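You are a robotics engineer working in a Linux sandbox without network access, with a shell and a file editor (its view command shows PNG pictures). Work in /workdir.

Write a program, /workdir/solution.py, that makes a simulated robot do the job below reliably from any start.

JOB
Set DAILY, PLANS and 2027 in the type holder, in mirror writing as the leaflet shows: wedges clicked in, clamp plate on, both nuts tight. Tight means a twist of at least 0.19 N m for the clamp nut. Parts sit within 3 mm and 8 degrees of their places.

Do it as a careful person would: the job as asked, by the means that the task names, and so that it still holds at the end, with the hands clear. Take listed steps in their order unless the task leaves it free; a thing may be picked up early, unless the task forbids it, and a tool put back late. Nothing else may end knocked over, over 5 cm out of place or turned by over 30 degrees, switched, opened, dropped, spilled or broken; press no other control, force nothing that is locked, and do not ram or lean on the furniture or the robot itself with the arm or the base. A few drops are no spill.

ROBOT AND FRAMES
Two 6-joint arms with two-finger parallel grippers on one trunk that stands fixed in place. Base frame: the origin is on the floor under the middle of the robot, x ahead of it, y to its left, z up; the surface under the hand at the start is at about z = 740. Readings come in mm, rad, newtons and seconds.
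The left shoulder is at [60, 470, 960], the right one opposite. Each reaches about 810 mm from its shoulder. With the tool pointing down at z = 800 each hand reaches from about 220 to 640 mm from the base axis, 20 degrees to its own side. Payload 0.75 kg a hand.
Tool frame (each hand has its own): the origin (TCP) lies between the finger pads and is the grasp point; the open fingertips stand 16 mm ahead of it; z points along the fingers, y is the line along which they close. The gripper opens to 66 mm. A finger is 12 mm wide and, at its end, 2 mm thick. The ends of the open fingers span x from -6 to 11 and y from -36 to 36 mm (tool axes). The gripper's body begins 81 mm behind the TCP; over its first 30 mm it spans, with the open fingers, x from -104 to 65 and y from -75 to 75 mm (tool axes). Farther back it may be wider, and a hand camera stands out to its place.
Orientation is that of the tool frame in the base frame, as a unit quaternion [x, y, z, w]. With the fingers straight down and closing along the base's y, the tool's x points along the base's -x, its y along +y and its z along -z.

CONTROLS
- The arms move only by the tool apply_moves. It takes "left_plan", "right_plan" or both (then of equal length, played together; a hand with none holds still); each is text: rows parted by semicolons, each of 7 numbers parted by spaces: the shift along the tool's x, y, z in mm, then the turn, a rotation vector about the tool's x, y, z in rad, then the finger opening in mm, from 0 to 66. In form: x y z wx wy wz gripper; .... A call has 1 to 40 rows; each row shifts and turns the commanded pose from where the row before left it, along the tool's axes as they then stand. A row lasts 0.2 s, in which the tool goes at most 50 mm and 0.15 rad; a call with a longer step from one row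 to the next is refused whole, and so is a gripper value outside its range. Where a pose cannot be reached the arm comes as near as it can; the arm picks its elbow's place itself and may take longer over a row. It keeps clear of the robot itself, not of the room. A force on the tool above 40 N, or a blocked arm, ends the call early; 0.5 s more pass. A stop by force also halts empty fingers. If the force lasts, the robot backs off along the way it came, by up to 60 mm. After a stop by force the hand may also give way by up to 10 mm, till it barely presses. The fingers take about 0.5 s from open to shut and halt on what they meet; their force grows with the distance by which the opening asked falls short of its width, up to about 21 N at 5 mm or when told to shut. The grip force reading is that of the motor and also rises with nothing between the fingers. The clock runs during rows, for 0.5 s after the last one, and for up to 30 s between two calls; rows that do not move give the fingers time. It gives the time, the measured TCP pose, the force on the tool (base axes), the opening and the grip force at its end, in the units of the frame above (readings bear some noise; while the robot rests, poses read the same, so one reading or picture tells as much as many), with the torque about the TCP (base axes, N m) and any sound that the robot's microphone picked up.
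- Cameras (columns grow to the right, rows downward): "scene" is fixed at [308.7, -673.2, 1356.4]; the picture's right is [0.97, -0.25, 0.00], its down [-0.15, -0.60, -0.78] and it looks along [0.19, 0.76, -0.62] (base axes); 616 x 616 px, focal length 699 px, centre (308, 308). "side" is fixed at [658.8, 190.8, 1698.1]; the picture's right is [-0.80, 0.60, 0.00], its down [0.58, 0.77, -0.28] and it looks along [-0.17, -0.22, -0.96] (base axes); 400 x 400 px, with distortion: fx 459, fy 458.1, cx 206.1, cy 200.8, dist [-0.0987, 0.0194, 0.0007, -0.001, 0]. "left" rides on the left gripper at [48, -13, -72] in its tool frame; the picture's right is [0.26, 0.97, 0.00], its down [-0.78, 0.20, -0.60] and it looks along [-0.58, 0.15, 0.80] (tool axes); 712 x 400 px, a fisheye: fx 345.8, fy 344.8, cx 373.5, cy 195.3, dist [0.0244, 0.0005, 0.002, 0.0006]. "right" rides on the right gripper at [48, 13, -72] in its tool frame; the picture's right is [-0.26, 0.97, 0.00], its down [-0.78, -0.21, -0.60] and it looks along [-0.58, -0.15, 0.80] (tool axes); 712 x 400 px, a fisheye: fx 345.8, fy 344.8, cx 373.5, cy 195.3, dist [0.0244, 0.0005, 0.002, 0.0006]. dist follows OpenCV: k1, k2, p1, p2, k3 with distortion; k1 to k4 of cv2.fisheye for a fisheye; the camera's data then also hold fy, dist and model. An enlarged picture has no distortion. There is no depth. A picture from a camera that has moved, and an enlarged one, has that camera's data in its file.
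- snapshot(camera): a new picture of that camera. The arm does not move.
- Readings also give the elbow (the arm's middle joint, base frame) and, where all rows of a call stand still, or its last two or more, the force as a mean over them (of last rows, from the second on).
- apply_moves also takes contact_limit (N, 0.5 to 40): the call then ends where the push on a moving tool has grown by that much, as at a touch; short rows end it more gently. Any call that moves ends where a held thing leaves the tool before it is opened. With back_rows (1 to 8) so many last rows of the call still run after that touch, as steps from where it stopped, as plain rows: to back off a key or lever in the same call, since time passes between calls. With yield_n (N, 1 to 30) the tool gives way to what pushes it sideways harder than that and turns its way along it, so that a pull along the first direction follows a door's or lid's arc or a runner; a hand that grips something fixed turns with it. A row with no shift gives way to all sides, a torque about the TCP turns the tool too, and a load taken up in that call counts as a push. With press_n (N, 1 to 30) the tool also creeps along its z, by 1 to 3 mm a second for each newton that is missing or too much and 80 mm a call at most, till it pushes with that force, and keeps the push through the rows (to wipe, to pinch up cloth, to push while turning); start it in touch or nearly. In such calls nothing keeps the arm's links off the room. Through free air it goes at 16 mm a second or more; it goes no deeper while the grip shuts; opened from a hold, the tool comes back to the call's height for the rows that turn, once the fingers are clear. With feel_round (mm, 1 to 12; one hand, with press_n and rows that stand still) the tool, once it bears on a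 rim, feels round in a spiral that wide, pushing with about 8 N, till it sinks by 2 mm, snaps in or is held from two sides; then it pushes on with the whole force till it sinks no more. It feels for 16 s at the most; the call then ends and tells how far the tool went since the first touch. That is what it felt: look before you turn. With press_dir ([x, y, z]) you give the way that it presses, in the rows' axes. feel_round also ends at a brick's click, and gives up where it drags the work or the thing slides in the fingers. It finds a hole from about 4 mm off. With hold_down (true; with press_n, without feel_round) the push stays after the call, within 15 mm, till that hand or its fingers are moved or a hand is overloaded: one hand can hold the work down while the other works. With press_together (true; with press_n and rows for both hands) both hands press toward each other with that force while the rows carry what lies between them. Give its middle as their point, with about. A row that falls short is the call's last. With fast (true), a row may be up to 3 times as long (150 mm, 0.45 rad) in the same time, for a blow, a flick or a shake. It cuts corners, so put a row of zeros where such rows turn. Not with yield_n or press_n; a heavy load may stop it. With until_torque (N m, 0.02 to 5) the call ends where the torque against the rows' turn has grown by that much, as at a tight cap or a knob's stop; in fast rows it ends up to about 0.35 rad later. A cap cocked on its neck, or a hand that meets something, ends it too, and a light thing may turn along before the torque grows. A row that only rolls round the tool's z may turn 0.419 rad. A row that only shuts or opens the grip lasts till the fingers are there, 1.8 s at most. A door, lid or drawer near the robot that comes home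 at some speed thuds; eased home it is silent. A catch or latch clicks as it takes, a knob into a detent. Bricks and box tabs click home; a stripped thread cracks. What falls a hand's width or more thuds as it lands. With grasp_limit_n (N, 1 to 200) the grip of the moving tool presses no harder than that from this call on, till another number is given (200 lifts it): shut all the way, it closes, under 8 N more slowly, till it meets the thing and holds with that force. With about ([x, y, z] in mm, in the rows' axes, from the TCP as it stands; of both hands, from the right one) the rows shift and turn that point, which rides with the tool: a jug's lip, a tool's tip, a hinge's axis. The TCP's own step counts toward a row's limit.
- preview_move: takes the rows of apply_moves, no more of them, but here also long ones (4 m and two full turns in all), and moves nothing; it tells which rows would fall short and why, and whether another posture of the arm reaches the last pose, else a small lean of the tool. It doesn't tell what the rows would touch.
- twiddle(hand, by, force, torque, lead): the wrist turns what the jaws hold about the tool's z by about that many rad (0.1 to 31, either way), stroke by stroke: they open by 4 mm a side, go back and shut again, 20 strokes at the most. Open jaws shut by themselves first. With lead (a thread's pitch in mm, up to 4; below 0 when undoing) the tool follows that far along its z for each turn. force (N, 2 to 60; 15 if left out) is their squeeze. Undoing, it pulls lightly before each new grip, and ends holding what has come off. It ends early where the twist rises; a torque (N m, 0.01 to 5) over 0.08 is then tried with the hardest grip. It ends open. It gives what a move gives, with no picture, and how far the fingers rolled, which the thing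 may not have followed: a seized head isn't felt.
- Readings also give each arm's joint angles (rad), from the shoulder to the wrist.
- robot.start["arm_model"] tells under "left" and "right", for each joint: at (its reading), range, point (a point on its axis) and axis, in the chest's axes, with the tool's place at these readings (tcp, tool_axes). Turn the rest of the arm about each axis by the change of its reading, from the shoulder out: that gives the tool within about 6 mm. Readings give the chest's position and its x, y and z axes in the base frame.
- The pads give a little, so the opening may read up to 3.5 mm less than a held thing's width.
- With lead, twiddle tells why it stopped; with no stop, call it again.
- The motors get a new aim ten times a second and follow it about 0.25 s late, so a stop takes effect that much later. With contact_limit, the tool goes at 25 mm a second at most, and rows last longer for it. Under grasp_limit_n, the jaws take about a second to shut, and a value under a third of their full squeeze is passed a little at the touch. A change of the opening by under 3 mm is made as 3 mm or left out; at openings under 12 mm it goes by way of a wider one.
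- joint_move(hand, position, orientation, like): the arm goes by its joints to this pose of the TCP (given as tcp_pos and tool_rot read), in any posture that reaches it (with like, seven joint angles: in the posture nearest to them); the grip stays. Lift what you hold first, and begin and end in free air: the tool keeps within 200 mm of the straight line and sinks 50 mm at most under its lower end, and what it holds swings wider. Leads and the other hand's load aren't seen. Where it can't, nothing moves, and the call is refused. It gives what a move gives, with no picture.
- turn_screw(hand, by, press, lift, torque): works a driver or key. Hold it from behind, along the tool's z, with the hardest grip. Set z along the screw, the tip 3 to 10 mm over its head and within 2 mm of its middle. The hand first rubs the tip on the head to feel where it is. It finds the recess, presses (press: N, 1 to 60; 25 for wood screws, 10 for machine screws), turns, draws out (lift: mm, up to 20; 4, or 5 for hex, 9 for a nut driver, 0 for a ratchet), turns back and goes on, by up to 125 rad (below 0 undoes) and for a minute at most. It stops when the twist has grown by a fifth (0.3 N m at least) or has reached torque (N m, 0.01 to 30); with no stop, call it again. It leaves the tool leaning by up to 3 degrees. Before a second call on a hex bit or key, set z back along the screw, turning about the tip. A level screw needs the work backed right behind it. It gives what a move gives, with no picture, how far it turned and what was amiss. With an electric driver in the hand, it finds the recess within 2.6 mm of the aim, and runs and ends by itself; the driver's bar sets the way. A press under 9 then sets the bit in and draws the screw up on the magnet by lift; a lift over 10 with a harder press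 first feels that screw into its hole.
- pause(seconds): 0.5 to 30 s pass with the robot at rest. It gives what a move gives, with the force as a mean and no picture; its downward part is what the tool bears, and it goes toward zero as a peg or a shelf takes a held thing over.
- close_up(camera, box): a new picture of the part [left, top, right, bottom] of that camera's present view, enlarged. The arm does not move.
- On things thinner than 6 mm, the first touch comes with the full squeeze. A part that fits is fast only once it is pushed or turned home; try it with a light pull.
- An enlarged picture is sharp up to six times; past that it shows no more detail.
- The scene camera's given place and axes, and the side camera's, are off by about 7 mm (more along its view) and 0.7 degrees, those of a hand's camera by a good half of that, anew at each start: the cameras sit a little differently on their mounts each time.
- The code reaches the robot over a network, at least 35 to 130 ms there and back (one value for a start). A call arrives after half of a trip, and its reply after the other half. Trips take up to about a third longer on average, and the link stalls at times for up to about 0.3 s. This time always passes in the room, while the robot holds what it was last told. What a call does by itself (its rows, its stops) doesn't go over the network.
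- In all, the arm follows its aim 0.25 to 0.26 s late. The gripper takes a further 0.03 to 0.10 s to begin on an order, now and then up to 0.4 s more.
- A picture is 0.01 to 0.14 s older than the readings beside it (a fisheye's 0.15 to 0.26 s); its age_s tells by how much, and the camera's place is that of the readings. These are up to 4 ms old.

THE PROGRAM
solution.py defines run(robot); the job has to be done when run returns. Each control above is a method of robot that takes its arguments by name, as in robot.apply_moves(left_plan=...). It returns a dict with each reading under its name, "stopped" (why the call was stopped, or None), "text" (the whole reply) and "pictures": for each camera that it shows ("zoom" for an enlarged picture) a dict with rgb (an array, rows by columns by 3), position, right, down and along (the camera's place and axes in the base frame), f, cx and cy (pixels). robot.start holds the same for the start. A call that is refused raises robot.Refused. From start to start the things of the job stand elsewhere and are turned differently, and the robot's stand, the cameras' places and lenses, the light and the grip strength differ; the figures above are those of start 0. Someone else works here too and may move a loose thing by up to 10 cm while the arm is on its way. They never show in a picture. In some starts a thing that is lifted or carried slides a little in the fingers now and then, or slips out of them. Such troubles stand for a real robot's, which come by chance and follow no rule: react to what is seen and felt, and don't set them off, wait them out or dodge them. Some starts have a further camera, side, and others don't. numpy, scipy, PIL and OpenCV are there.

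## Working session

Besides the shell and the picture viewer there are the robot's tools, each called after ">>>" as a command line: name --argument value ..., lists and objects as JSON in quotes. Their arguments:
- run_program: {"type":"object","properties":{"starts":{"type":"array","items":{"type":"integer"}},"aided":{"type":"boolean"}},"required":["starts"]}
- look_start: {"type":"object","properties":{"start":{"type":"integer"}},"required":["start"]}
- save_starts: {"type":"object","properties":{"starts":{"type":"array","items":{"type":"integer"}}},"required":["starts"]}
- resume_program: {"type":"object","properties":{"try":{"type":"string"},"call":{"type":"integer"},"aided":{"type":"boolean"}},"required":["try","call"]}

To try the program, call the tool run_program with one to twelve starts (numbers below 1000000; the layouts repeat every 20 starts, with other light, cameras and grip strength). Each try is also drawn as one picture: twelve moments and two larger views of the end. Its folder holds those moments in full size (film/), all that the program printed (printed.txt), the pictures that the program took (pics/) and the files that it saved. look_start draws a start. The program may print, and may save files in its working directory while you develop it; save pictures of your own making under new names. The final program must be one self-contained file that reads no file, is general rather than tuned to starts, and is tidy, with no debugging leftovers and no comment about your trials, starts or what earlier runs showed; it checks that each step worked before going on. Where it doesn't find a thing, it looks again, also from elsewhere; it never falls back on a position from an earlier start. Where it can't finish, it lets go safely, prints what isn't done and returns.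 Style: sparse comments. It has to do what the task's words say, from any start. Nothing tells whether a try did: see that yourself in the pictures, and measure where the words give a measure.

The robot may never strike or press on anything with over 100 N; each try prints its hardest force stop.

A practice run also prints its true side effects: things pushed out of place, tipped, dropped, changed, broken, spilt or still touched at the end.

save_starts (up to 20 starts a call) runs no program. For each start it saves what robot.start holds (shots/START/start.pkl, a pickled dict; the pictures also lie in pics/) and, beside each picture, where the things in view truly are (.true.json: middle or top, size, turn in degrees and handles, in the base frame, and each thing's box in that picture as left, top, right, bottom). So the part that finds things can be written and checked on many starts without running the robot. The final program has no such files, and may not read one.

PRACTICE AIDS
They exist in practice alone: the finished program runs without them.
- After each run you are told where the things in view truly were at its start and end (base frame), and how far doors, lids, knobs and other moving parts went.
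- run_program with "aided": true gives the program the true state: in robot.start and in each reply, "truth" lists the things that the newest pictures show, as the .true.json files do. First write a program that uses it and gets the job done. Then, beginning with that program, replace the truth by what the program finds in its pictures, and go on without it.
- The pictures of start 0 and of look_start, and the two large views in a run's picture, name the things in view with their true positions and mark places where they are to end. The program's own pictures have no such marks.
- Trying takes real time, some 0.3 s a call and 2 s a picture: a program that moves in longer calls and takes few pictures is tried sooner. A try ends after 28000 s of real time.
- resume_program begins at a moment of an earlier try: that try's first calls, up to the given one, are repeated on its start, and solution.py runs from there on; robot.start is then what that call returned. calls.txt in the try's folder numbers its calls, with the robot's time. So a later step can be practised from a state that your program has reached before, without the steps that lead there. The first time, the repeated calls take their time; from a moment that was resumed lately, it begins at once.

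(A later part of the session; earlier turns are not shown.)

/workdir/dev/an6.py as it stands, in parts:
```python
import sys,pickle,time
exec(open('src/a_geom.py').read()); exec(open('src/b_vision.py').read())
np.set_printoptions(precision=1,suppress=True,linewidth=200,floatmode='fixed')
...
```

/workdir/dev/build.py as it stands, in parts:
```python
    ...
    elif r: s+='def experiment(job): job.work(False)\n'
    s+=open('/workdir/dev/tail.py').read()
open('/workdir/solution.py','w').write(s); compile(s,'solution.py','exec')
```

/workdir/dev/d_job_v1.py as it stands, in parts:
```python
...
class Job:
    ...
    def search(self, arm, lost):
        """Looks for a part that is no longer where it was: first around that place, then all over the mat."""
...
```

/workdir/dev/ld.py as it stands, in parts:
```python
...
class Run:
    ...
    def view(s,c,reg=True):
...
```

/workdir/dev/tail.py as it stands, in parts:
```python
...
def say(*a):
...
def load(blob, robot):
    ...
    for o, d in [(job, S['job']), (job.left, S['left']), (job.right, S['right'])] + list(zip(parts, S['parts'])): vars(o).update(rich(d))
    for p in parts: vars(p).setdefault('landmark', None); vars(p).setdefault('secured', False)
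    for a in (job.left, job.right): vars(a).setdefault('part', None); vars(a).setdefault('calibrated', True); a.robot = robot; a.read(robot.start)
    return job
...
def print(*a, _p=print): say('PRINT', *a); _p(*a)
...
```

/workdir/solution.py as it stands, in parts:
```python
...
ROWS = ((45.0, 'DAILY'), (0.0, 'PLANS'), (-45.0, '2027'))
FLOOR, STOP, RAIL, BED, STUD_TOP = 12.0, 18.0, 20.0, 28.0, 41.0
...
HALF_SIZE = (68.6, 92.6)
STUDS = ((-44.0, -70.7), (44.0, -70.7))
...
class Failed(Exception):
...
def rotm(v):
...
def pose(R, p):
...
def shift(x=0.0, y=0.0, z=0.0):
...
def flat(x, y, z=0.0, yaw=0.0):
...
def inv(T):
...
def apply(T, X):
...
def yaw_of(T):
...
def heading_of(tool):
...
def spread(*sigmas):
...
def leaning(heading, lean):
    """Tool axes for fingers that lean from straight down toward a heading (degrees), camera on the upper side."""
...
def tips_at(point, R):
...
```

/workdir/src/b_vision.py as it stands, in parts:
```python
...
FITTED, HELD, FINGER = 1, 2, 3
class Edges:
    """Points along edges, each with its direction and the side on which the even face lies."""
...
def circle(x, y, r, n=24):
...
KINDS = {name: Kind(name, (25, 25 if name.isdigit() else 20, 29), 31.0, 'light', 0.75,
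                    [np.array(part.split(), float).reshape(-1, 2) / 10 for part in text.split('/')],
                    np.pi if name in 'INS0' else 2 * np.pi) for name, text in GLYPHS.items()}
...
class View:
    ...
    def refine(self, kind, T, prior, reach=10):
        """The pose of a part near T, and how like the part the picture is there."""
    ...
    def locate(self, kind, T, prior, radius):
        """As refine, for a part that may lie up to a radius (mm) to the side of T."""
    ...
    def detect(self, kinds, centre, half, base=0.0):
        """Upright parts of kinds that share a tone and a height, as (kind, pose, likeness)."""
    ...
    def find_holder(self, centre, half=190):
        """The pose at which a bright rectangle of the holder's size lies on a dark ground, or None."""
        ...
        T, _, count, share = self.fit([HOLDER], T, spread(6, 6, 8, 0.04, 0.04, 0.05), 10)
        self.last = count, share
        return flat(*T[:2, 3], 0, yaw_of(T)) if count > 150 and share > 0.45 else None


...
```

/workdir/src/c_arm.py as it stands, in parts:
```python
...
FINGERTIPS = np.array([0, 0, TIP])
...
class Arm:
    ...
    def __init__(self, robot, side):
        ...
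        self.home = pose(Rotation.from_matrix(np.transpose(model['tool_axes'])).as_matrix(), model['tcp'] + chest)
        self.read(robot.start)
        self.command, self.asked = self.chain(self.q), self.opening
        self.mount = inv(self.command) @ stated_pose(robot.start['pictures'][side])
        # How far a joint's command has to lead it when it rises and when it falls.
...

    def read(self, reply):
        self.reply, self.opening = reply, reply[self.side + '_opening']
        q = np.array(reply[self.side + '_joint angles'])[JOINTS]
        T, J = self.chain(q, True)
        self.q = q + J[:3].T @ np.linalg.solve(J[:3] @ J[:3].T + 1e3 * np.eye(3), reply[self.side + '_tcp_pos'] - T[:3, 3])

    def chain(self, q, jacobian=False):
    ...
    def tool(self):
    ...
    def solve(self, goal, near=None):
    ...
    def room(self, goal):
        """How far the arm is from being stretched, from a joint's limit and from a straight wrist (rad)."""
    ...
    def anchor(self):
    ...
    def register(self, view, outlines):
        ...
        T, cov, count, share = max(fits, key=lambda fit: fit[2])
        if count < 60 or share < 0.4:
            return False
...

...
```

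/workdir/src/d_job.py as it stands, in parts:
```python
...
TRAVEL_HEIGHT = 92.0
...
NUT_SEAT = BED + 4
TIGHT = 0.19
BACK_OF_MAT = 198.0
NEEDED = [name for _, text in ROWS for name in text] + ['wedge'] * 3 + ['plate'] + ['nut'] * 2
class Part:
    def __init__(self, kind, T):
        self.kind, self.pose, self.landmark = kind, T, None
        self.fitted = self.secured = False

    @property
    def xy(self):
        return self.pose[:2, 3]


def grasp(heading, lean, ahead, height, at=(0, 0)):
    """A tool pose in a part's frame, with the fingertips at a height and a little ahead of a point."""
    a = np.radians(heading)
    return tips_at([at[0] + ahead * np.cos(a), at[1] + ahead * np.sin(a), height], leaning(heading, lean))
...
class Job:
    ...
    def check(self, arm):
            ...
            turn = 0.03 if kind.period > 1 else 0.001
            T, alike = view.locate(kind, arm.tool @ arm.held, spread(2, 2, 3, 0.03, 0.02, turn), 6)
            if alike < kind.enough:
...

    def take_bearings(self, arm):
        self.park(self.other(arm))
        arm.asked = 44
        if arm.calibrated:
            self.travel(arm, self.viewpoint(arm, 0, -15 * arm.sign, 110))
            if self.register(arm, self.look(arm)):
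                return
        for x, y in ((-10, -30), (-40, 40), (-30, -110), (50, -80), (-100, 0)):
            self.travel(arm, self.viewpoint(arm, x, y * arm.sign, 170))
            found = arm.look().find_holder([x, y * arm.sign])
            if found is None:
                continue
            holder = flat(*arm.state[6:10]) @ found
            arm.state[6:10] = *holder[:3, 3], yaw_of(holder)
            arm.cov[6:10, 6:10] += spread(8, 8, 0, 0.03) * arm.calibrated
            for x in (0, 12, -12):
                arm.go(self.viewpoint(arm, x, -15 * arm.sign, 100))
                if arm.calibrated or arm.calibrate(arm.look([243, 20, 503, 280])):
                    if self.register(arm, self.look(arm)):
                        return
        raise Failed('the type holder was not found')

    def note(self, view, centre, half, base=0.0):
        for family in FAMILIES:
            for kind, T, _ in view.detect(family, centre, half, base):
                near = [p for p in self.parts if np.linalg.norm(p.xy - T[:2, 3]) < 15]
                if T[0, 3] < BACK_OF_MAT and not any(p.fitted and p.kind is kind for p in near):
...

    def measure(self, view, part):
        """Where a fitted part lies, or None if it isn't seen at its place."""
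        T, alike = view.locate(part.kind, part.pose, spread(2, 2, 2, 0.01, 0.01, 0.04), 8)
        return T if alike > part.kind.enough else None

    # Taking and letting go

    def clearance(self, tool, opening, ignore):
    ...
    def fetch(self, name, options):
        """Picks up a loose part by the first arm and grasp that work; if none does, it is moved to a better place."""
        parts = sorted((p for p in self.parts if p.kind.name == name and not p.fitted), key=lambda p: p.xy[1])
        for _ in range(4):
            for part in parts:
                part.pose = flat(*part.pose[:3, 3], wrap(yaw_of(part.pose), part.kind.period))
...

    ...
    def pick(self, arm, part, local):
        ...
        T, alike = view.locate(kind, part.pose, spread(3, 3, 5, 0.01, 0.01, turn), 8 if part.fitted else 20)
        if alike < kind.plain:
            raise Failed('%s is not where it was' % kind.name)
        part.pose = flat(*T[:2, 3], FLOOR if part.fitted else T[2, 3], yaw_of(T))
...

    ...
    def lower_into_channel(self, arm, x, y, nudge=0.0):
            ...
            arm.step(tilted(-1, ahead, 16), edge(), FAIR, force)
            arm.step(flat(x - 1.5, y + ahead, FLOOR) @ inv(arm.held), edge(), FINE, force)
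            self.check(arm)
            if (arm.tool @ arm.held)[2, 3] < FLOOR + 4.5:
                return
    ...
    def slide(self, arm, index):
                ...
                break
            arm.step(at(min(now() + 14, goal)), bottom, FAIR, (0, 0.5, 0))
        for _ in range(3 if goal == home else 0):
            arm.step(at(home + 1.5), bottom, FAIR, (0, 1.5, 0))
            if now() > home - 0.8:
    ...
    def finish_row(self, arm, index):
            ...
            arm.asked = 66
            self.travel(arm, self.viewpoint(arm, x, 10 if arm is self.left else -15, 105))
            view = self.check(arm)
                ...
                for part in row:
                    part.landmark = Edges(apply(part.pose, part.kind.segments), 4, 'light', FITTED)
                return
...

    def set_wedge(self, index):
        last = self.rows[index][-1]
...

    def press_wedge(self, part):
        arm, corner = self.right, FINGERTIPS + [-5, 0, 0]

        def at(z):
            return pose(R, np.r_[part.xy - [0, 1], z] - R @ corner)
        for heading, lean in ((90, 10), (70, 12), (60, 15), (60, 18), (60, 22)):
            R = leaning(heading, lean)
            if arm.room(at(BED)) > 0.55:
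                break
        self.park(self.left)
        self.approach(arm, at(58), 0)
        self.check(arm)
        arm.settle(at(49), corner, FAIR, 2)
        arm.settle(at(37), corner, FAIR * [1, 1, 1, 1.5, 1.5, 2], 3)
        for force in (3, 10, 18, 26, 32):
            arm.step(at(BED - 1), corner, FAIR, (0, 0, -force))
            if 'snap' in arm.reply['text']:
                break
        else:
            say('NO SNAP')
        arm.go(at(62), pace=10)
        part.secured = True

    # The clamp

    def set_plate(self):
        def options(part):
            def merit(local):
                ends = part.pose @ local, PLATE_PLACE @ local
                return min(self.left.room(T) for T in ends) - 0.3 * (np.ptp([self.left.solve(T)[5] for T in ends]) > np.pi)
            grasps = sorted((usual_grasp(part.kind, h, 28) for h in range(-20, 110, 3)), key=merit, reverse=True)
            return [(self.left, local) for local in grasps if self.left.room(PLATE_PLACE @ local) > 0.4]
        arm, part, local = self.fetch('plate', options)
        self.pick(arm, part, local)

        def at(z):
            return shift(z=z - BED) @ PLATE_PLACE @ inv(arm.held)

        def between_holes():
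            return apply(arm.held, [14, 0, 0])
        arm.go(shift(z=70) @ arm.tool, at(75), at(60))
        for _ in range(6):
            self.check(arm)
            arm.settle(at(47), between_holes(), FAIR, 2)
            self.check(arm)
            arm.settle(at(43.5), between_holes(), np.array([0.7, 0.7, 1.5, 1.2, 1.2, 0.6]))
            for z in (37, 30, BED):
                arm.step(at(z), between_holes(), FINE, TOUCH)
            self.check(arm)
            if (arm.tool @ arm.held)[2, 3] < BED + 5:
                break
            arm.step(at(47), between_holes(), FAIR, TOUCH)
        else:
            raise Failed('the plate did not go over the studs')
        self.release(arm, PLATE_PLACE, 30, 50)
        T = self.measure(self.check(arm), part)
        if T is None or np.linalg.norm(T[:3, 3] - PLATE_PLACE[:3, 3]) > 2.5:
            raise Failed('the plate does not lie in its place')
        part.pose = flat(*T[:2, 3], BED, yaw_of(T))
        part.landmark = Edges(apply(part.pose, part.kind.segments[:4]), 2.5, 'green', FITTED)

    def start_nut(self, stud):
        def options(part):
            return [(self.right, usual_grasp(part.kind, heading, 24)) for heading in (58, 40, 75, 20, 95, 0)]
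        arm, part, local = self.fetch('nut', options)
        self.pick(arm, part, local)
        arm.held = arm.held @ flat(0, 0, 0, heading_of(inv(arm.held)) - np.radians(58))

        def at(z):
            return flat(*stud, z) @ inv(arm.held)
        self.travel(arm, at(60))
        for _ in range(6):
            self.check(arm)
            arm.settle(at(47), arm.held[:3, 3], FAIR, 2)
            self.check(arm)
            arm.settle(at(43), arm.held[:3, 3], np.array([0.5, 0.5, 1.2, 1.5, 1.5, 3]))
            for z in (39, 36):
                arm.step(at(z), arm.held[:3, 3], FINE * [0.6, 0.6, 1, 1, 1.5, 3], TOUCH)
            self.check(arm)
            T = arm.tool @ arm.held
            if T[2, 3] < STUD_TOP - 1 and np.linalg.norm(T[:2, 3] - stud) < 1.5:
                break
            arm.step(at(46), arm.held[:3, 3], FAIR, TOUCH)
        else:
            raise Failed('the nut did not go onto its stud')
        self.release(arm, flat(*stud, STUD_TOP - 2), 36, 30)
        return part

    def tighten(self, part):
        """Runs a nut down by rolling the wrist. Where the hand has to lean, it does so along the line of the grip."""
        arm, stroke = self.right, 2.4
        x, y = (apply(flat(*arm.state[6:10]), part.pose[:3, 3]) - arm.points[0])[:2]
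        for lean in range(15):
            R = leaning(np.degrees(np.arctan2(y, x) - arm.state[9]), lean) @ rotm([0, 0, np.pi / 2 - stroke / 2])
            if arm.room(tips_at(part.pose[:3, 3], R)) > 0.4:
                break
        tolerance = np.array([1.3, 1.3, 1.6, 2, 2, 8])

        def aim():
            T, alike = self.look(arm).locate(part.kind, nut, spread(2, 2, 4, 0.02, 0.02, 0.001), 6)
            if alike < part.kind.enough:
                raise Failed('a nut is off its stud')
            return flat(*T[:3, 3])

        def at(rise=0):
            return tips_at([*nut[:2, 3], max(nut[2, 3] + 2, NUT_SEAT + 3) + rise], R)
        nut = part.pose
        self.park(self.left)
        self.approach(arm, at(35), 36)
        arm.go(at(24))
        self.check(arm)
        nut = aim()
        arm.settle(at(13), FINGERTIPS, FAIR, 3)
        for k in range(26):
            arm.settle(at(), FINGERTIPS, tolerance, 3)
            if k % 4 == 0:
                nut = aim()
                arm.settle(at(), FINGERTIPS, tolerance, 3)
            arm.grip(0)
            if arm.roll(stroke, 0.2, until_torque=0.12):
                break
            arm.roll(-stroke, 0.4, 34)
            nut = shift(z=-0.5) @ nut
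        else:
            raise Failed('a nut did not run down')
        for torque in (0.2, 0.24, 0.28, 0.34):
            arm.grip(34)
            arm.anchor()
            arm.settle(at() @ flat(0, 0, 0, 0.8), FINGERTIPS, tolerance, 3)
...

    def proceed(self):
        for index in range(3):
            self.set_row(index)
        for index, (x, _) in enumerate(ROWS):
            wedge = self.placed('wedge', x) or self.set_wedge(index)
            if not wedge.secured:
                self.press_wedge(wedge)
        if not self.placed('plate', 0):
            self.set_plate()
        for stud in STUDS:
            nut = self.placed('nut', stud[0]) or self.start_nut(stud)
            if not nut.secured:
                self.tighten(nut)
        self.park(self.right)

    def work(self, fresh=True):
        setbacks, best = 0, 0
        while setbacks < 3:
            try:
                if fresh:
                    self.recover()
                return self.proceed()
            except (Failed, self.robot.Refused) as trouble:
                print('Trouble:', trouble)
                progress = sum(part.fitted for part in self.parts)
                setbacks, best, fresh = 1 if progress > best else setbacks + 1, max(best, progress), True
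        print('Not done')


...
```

```bash
cd /workdir && cat runs/021*/log.txt | grep -o "heard: [a-z ,]*" | sort | uniq -c; cat runs/021*/log.txt | grep ">>" | sed -E 's/^ *[0-9]+ +//; s/[0-9.]+/N/g' | cut -c1-110 | sort | uniq -c | sort -rn | head; cp -r src dev/src_021 && python3 - <<'E'
import re
def sub(f,a,b,n=1):
    s=open(f).read(); assert s.count(a)>=1,(f,a); assert n!=1 or s.count(a)==1,(f,a,s.count(a)); open(f,'w').write(s.replace(a,b))
V,A,J='src/b_vision.py','src/c_arm.py','src/d_job.py'
sub(V,"        self.last = count, share\n","")
sub(A,"        self.read(robot.start)\n        self.command, self.asked = self.chain(self.q), self.opening\n",
      "        self.snaps = 0\n        self.read(robot.start)\n        self.command, self.asked = self.chain(self.q), min(self.opening, 66)\n")
sub(A,"        self.reply, self.opening = reply, reply[self.side + '_opening']\n",
      "        self.reply, self.opening = reply, reply[self.side + '_opening']\n        self.snaps += 'snap' in reply.get('text', '').partition('heard')[2]\n")
sub(A,"count < 60 or share < 0.4","count < 40 or share < 0.4")
sub(J,"TIGHT = 0.19\n","SEARCH = np.vstack([np.zeros((2, 2)), circle(0, 0, 1.2, 6), circle(0, 0, 2.3, 9)])\n")
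sub(J,"""        return self.pose[:2, 3]
""","""        return self.pose[:2, 3]

    @property
    def on_holder(self):
        return (np.abs(self.xy) < HALF_SIZE).all()
""")
sub(J,"        self.fitted = self.secured = False\n","        self.fitted, self.secured, self.turned = False, False, 0.0\n")
sub(J,"spread(2, 2, 3, 0.03, 0.02, turn), 6)","spread(2, 2, 1.5, 0.03, 0.02, turn), 6)")
s=open(J).read()
def block(name,new):
    global s
    m=re.search(r'    def %s\(.*?(?=\n    def |\n    # |\n\n\ndef )'%name,s,re.S); assert m,name
    s=s[:m.start()]+new.strip('\n')+('\n' if s[m.end():].startswith('\n    ') else '')+s[m.end():]
block('take_bearings','''
    def take_bearings(self, arm):
        self.park(self.other(arm))
        arm.asked = 66
        if arm.calibrated:
            self.travel(arm, self.viewpoint(arm, 0, -15 * arm.sign, 110))
            if self.register(arm, self.look(arm)):
                return
        for x, y in ((-10, -30), (-40, 40), (-30, -110), (50, -80), (-100, 0)):
            arm.asked = 66
            self.travel(arm, self.viewpoint(arm, x, y * arm.sign, 170))
            found, before = arm.look().find_holder([x, y * arm.sign]), arm.state.copy()
            if found is None:
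                continue
            holder = flat(*arm.state[6:10]) @ found
            arm.state[6:10] = *holder[:3, 3], yaw_of(holder)
            arm.cov[6:10, 6:10] += spread(8, 8, 0, 0.03) * arm.calibrated
            arm.asked = 44
            for x in (0, 12, -12):
                arm.go(self.viewpoint(arm, x, -15 * arm.sign, 100))
                if arm.calibrated or arm.calibrate(arm.look([243, 20, 503, 280])):
                    if self.register(arm, self.look(arm)):
                        return
            arm.state = before
        raise Failed('the type holder was not found')
''')
block('note','''
    def note(self, view, centre, half, base):
        """Lists the loose parts that a view shows on the mat or, given a base height, on the holder."""
        for family in FAMILIES:
            for kind, T, _ in view.detect(family, centre, half, base):
                part = Part(kind, flat(*T[:2, 3], T[2, 3] if base else 0, yaw_of(T)))
                near = [p for p in self.parts if np.linalg.norm(p.xy - part.xy) < (25 if p.fitted else 15)]
                known = any(p.fitted and p.kind is kind for p in near)
                if part.on_holder == bool(base) and T[0, 3] < BACK_OF_MAT and not known:
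                    self.parts = [p for p in self.parts if p.fitted or p not in near] + [part]
''')
block('measure','''
    def measure(self, view, part):
        """Where a fitted part lies, or None if it isn't seen at its place and height."""
        T, alike = view.locate(part.kind, part.pose, spread(2, 2, 0.01, 0.01, 0.01, 0.04), 8)
        rise = view.refine(part.kind, T, spread(2, 2, 4, 0.01, 0.01, 0.04))[0][2, 3] - T[2, 3]
        return T if alike > part.kind.enough and abs(rise) < 4.5 else None
''')
s=s.replace("""        parts = sorted((p for p in self.parts if p.kind.name == name and not p.fitted), key=lambda p: p.xy[1])
""","""        parts = sorted((p for p in self.parts if p.kind.name == name and not p.fitted), key=lambda p: p.xy[1])
        parts = [p for p in parts if p.on_holder] or parts
""").replace('"""Picks up a loose part by the first arm and grasp that work; if none does, it is moved to a better place."""','"""Chooses a loose part and the first arm and grasp that reach it; if none does, it is moved to a better place."""')
block('recover','''
    def free_hands(self):
        for arm in (self.right, self.left):
            if arm.opening < 5:
                arm.part = None
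            if arm.tool[2, 3] < TRAVEL_HEIGHT - 10:
                if not arm.part and 5 < arm.opening < 32:
                    arm.grip(arm.opening + 10)
                arm.go(shift(z=TRAVEL_HEIGHT - arm.tool[2, 3]) @ arm.tool, pace=10)
            arm.anchor()
            if arm.part:
                self.put_down(arm)

    def recover(self):
        self.free_hands()
        self.rows = [[part for part in row if part.fitted] for row in self.rows]
        self.take_stock()
''')
s=s.replace("        if alike < kind.plain:\n            raise Failed('%s is not where it was'","        if alike < (kind.enough if part.fitted else kind.plain):\n            raise Failed('%s is not where it was'")
s=s.replace("""            arm.step(flat(x - 1.5, y + ahead, FLOOR) @ inv(arm.held), edge(), FINE, force)
            self.check(arm)
            if (arm.tool @ arm.held)[2, 3] < FLOOR + 4.5:""","""            arm.step(flat(x - 1.5, y + ahead, FLOOR) @ inv(arm.held), edge(), FINE, (*force[:2], -2))
            if (arm.tool @ arm.held)[2, 3] < FLOOR + 4.5:""")
s=s.replace("bottom, FAIR, (0, 0.5, 0))","bottom, FAIR, (0, 0.5, -1))").replace("bottom, FAIR, (0, 1.5, 0))","bottom, FAIR, (0, 1.8, -1))")
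s=s.replace("self.viewpoint(arm, x, 10 if arm is self.left else -15, 105)","self.viewpoint(arm, min(x, 30), 10, 115)")
block('set_wedge','''
    def set_wedge(self, index, part=None):
        """Lowers a loose wedge into a row, or lifts the given one out and lowers it again."""
        arm, last, local = self.right, self.rows[index][-1], usual_grasp(KINDS['wedge'], 90, 30)
        x, y = ROWS[index][0], last.xy[1] - last.kind.size[1] / 2 - 11
        part = part or self.fetch('wedge', lambda _: [(arm, local)])[1]
        self.pick(arm, part, local)
        snaps = arm.snaps
        self.lower_into_channel(arm, x, y, 3.5)
        self.release(arm, flat(x, y - 0.5, FLOOR), 34, 30)
        part.secured = arm.snaps > snaps
        return part
''')
block('press_wedge','''
    def press_wedge(self, part):
        """Presses with the corner of the shut fingers, harder and harder, until the wedge is heard to snap in."""
        arm, R, corner = self.right, leaning(62, 25), FINGERTIPS + [-6, 0, 0]

        def at(z):
            return pose(R, np.r_[part.xy - [1, 2.5], z] - R @ corner)
        self.park(self.left)
        self.approach(arm, at(58), 0)
        self.check(arm)
        arm.settle(at(49), corner, FAIR, 2)
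        arm.settle(at(37), corner, FAIR * [1, 1, 1, 1.5, 1.5, 2], 3)
        snaps = arm.snaps
        try:
            for force in (3, 10, 16, 22, 28):
                arm.step(at(BED - 1), corner, FAIR, (0, 0, -force))
                if arm.snaps > snaps or apply(arm.tool, corner)[2] > BED + 6:
                    break
        finally:
            part.secured = arm.snaps > snaps
        arm.go(at(62), pace=10)

    def wedge_row(self, index):
        wedge = self.placed('wedge', ROWS[index][0]) or self.set_wedge(index)
        for attempt in range(4):
            if attempt == 2 and not wedge.secured:
                self.set_wedge(index, wedge)
            if not wedge.secured:
                self.press_wedge(wedge)
        if not wedge.secured:
            raise Failed('the wedge of %s did not click in' % ROWS[index][1])
''')
block('set_plate','''
    def set_plate(self):
        def options(part):
            def merit(local):
                ends = part.pose @ local, PLATE_PLACE @ local
                return min(self.left.room(T) for T in ends) - 0.3 * (np.ptp([self.left.solve(T)[5] for T in ends]) > np.pi)
            grasps = sorted((usual_grasp(part.kind, h, 28) for h in range(-20, 110, 3)), key=merit, reverse=True)
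            return [(self.left, local) for local in grasps if self.left.room(PLATE_PLACE @ local) > 0.4]
        arm, part, local = self.fetch('plate', options)
        self.pick(arm, part, local)

        def at(z, aside=(0, 0)):
            return shift(*aside, z - BED) @ PLATE_PLACE @ inv(arm.held)

        def between_holes():
            return apply(arm.held, [14, 0, 0])
        arm.go(shift(z=70) @ arm.tool, at(75), at(60))
        self.check(arm)
        arm.settle(at(47), between_holes(), FAIR, 2)
        for aside in SEARCH[:8] * 1.3:
            self.check(arm)
            arm.settle(at(43.5, aside), between_holes(), np.array([0.7, 0.7, 1.5, 1.2, 1.2, 0.6]))
            for z in (37, 30, BED):
                arm.step(at(z, aside), between_holes(), FINE, TOUCH)
            if (arm.tool @ arm.held)[2, 3] < BED + 6:
                break
            arm.step(at(47), between_holes(), FAIR, TOUCH)
        else:
            raise Failed('the plate did not go over the studs')
        self.release(arm, PLATE_PLACE, 30, 50)

    def check_plate(self, part):
        arm = self.right
        self.park(self.left)
        self.approach(arm, self.viewpoint(arm, 0, -55, 95), 66)
        T = self.measure(self.check(arm), part)
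        if T is None or np.linalg.norm(T[:2, 3] - PLATE_PLACE[:2, 3]) > 3:
            part.fitted = False
            raise Failed('the plate does not lie in its place')
        part.pose = shift(*np.clip(T[:2, 3] - PLATE_PLACE[:2, 3], -0.7, 0.7)) @ PLATE_PLACE
        part.landmark = Edges(apply(part.pose, part.kind.segments[:4]), 4, 'green', FITTED)
''')
s=s.replace("        self.release(arm, PLATE_PLACE, 30, 50)\n\n","        self.release(arm, PLATE_PLACE, 30, 50)\n        return part\n\n")
s=s.replace("apply(part.pose, part.kind.segments), 4, 'light'","apply(part.pose, part.kind.segments), 2.5, 'light'")
block('start_nut','''
    def start_nut(self, stud):
        """Feels the stud's top with the nut's rim, then seeks the spot where the nut sinks below that height."""
        def options(part):
            return [(self.right, usual_grasp(part.kind, heading, 24)) for heading in (58, 40, 75, 20, 95, 0)]
        arm, part, local = self.fetch('nut', options)
        self.pick(arm, part, local)
        arm.held = arm.held @ flat(0, 0, 0, heading_of(inv(arm.held)) - np.radians(58))

        def at(z, aside=(0, 0)):
            return flat(*np.add(stud, aside), z) @ inv(arm.held)

        def sink(aside, tolerance):
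            bottom = arm.held[:3, 3]
            arm.settle(at(top + 2.2, aside), bottom, np.array([tolerance, tolerance, 1.2, 1.5, 1.5, 3]))
            for depth in (2, 5):
                arm.step(at(top - depth, aside), bottom, FINE * [0.6, 0.6, 1, 1, 1.5, 3], TOUCH)
            return (arm.tool @ arm.held)[2, 3]
        top = STUD_TOP + 1
        self.travel(arm, at(60))
        self.check(arm)
        arm.settle(at(48, (0, -6)), arm.held[:3, 3], FAIR, 2)
        self.check(arm)
        top = sink((0, -6), 1.5)
        for aside in SEARCH if abs(top - STUD_TOP) < 3.5 else ():
            arm.step(shift(z=top + 4 - (arm.tool @ arm.held)[2, 3]) @ arm.tool, arm.held[:3, 3], FAIR, TOUCH)
            if sink(aside, 0.5) < top - 1.7:
                self.check(arm)
                T = arm.tool @ arm.held
                if np.linalg.norm(T[:2, 3] - stud) < 3:
                    self.release(arm, flat(*T[:2, 3], STUD_TOP - 3), 36, 30)
                    return part
        raise Failed('the nut did not go onto its stud')
''')
block('tighten','''
    def tighten(self, part):
        """Runs a nut down by rolling the wrist. Where the hand has to lean, it does so along the line of the grip."""
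        arm, stroke = self.right, 2.4
        x, y = (apply(flat(*arm.state[6:10]), part.pose[:3, 3]) - arm.points[0])[:2]
        for lean in range(15):
            R = leaning(np.degrees(np.arctan2(y, x) - arm.state[9]), lean) @ rotm([0, 0, np.pi / 2 - stroke / 2])
            if arm.room(tips_at(part.pose[:3, 3], R)) > 0.4:
                break
        tolerance, goal = np.array([1.3, 1.3, 1.4, 2, 2, 8]), tips_at([*part.xy, NUT_SEAT + 4], R)
        self.park(self.left)
        self.approach(arm, shift(z=35) @ goal, 36)
        arm.go(shift(z=24) @ goal)
        self.check(arm)
        arm.settle(shift(z=16) @ goal, FINGERTIPS, FAIR, 3)
        say('LEAN', lean)
        for k in range(26):
            arm.settle(goal, FINGERTIPS, tolerance, 3)
            if k % 4 == 0:
                self.look(arm)
            arm.grip(0)
            if arm.roll(stroke, 0.2, until_torque=0.12):
                break
            arm.roll(-stroke, 0.4, 34)
        else:
            raise Failed('a nut did not run down')
        for way, torque in ((1, 0.16), (1, 0.2), (1, 0.24), (1, 0.28), (-1, 0.1), (-1, 0.15), (-1, 0.19), (-1, 0.23), (1, 0.24)):
            arm.grip(34)
            arm.anchor()
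            arm.settle(goal @ flat(0, 0, 0, 1.0), FINGERTIPS, tolerance, 3)
            arm.grip(0)
            q = arm.q[5]
            say('LADDER', way, torque, arm.roll(0.39 * way, 0.01, until_torque=torque), float(arm.q[5] - q))
        arm.grip(36)
        arm.anchor()
        part.pose, part.secured = flat(*part.xy, NUT_SEAT), True
        arm.go(shift(z=40) @ arm.tool, pace=10)
        self.travel(arm, self.viewpoint(arm, -part.xy[0] * 0.8, -75, 85))
        say('SEATED', self.measure(self.check(arm), part))
''')
block('proceed','''
    def proceed(self):
        for index in range(3):
            self.set_row(index)
        for index in range(3):
            self.wedge_row(index)
        plate = self.placed('plate', 0) or self.set_plate()
        if not plate.landmark:
            self.check_plate(plate)
        for stud in STUDS:
            nut = self.placed('nut', stud[0]) or self.start_nut(stud)
            if not nut.secured:
                self.tighten(nut)
        self.park(self.right)

    def give_up(self):
        for action in (self.free_hands, lambda: self.park(self.right), lambda: self.park(self.left)):
            try:
                action()
            except (Failed, self.robot.Refused) as trouble:
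                print('Trouble:', trouble)
        done = [part.kind.name for part in self.parts if part.secured or part.landmark]
        steps = [('setting ' + text, len(row) == len(text) and row[-1].landmark) for row, (_, text) in zip(self.rows, ROWS)]
        steps += [('clicking the wedges in', done.count('wedge') == 3), ('putting the plate on', 'plate' in done),
                  ('tightening the nuts', done.count('nut') == 2)]
        print('Not done:', ', '.join(name for name, finished in steps if not finished) or 'clearing the hands')
''')
s=s.replace("        print('Not done')\n","        self.give_up()\n")
open(J,'w').write(s)
sub('dev/tail.py',"vars(p).setdefault('secured', False)","vars(p).setdefault('secured', False); vars(p).setdefault('turned', 0.0)")
sub('dev/tail.py',"vars(a).setdefault('part', None);","vars(a).setdefault('part', None); vars(a).setdefault('snaps', 0);")
E
echo "free_hands wedge_row" >> dev/quiet.txt; python3 dev/build.py && python3 -m pyflakes solution.py 2>&1 | head; sed -n '/def press_wedge/,/def set_plate/p' src/d_job.py | head -50
```

```text
     12 heard: snap
     10 >> apply_moves None heard: snap
      3 >> apply_moves stopped in row N (right hand): the force on the tool passed its limit at N N (the readings are 
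      2 >> apply_moves None heard: snap|stops so far: N, the hardest at N N
      1 >> apply_moves stopped in row N (right hand): the held thing left the tool; the commanded pose is now the meas
python3.13: No module named pyflakes
    def press_wedge(self, part):
        """Presses with the corner of the shut fingers, harder and harder, until the wedge is heard to snap in."""
        arm, R, corner = self.right, leaning(62, 25), FINGERTIPS + [-6, 0, 0]

        def at(z):
            return pose(R, np.r_[part.xy - [1, 2.5], z] - R @ corner)
        self.park(self.left)
        self.approach(arm, at(58), 0)
        self.check(arm)
        arm.settle(at(49), corner, FAIR, 2)
        arm.settle(at(37), corner, FAIR * [1, 1, 1, 1.5, 1.5, 2], 3)
        snaps = arm.snaps
        try:
            for force in (3, 10, 16, 22, 28):
                arm.step(at(BED - 1), corner, FAIR, (0, 0, -force))
                if arm.snaps > snaps or apply(arm.tool, corner)[2] > BED + 6:
                    break
        finally:
            part.secured = arm.snaps > snaps
        arm.go(at(62), pace=10)

    def wedge_row(self, index):
        wedge = self.placed('wedge', ROWS[index][0]) or self.set_wedge(index)
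        for attempt in range(4):
            if attempt == 2 and not wedge.secured:
                self.set_wedge(index, wedge)
            if not wedge.secured:
                self.press_wedge(wedge)
        if not wedge.secured:
            raise Failed('the wedge of %s did not click in' % ROWS[index][1])

    # The clamp

    def set_plate(self):
```

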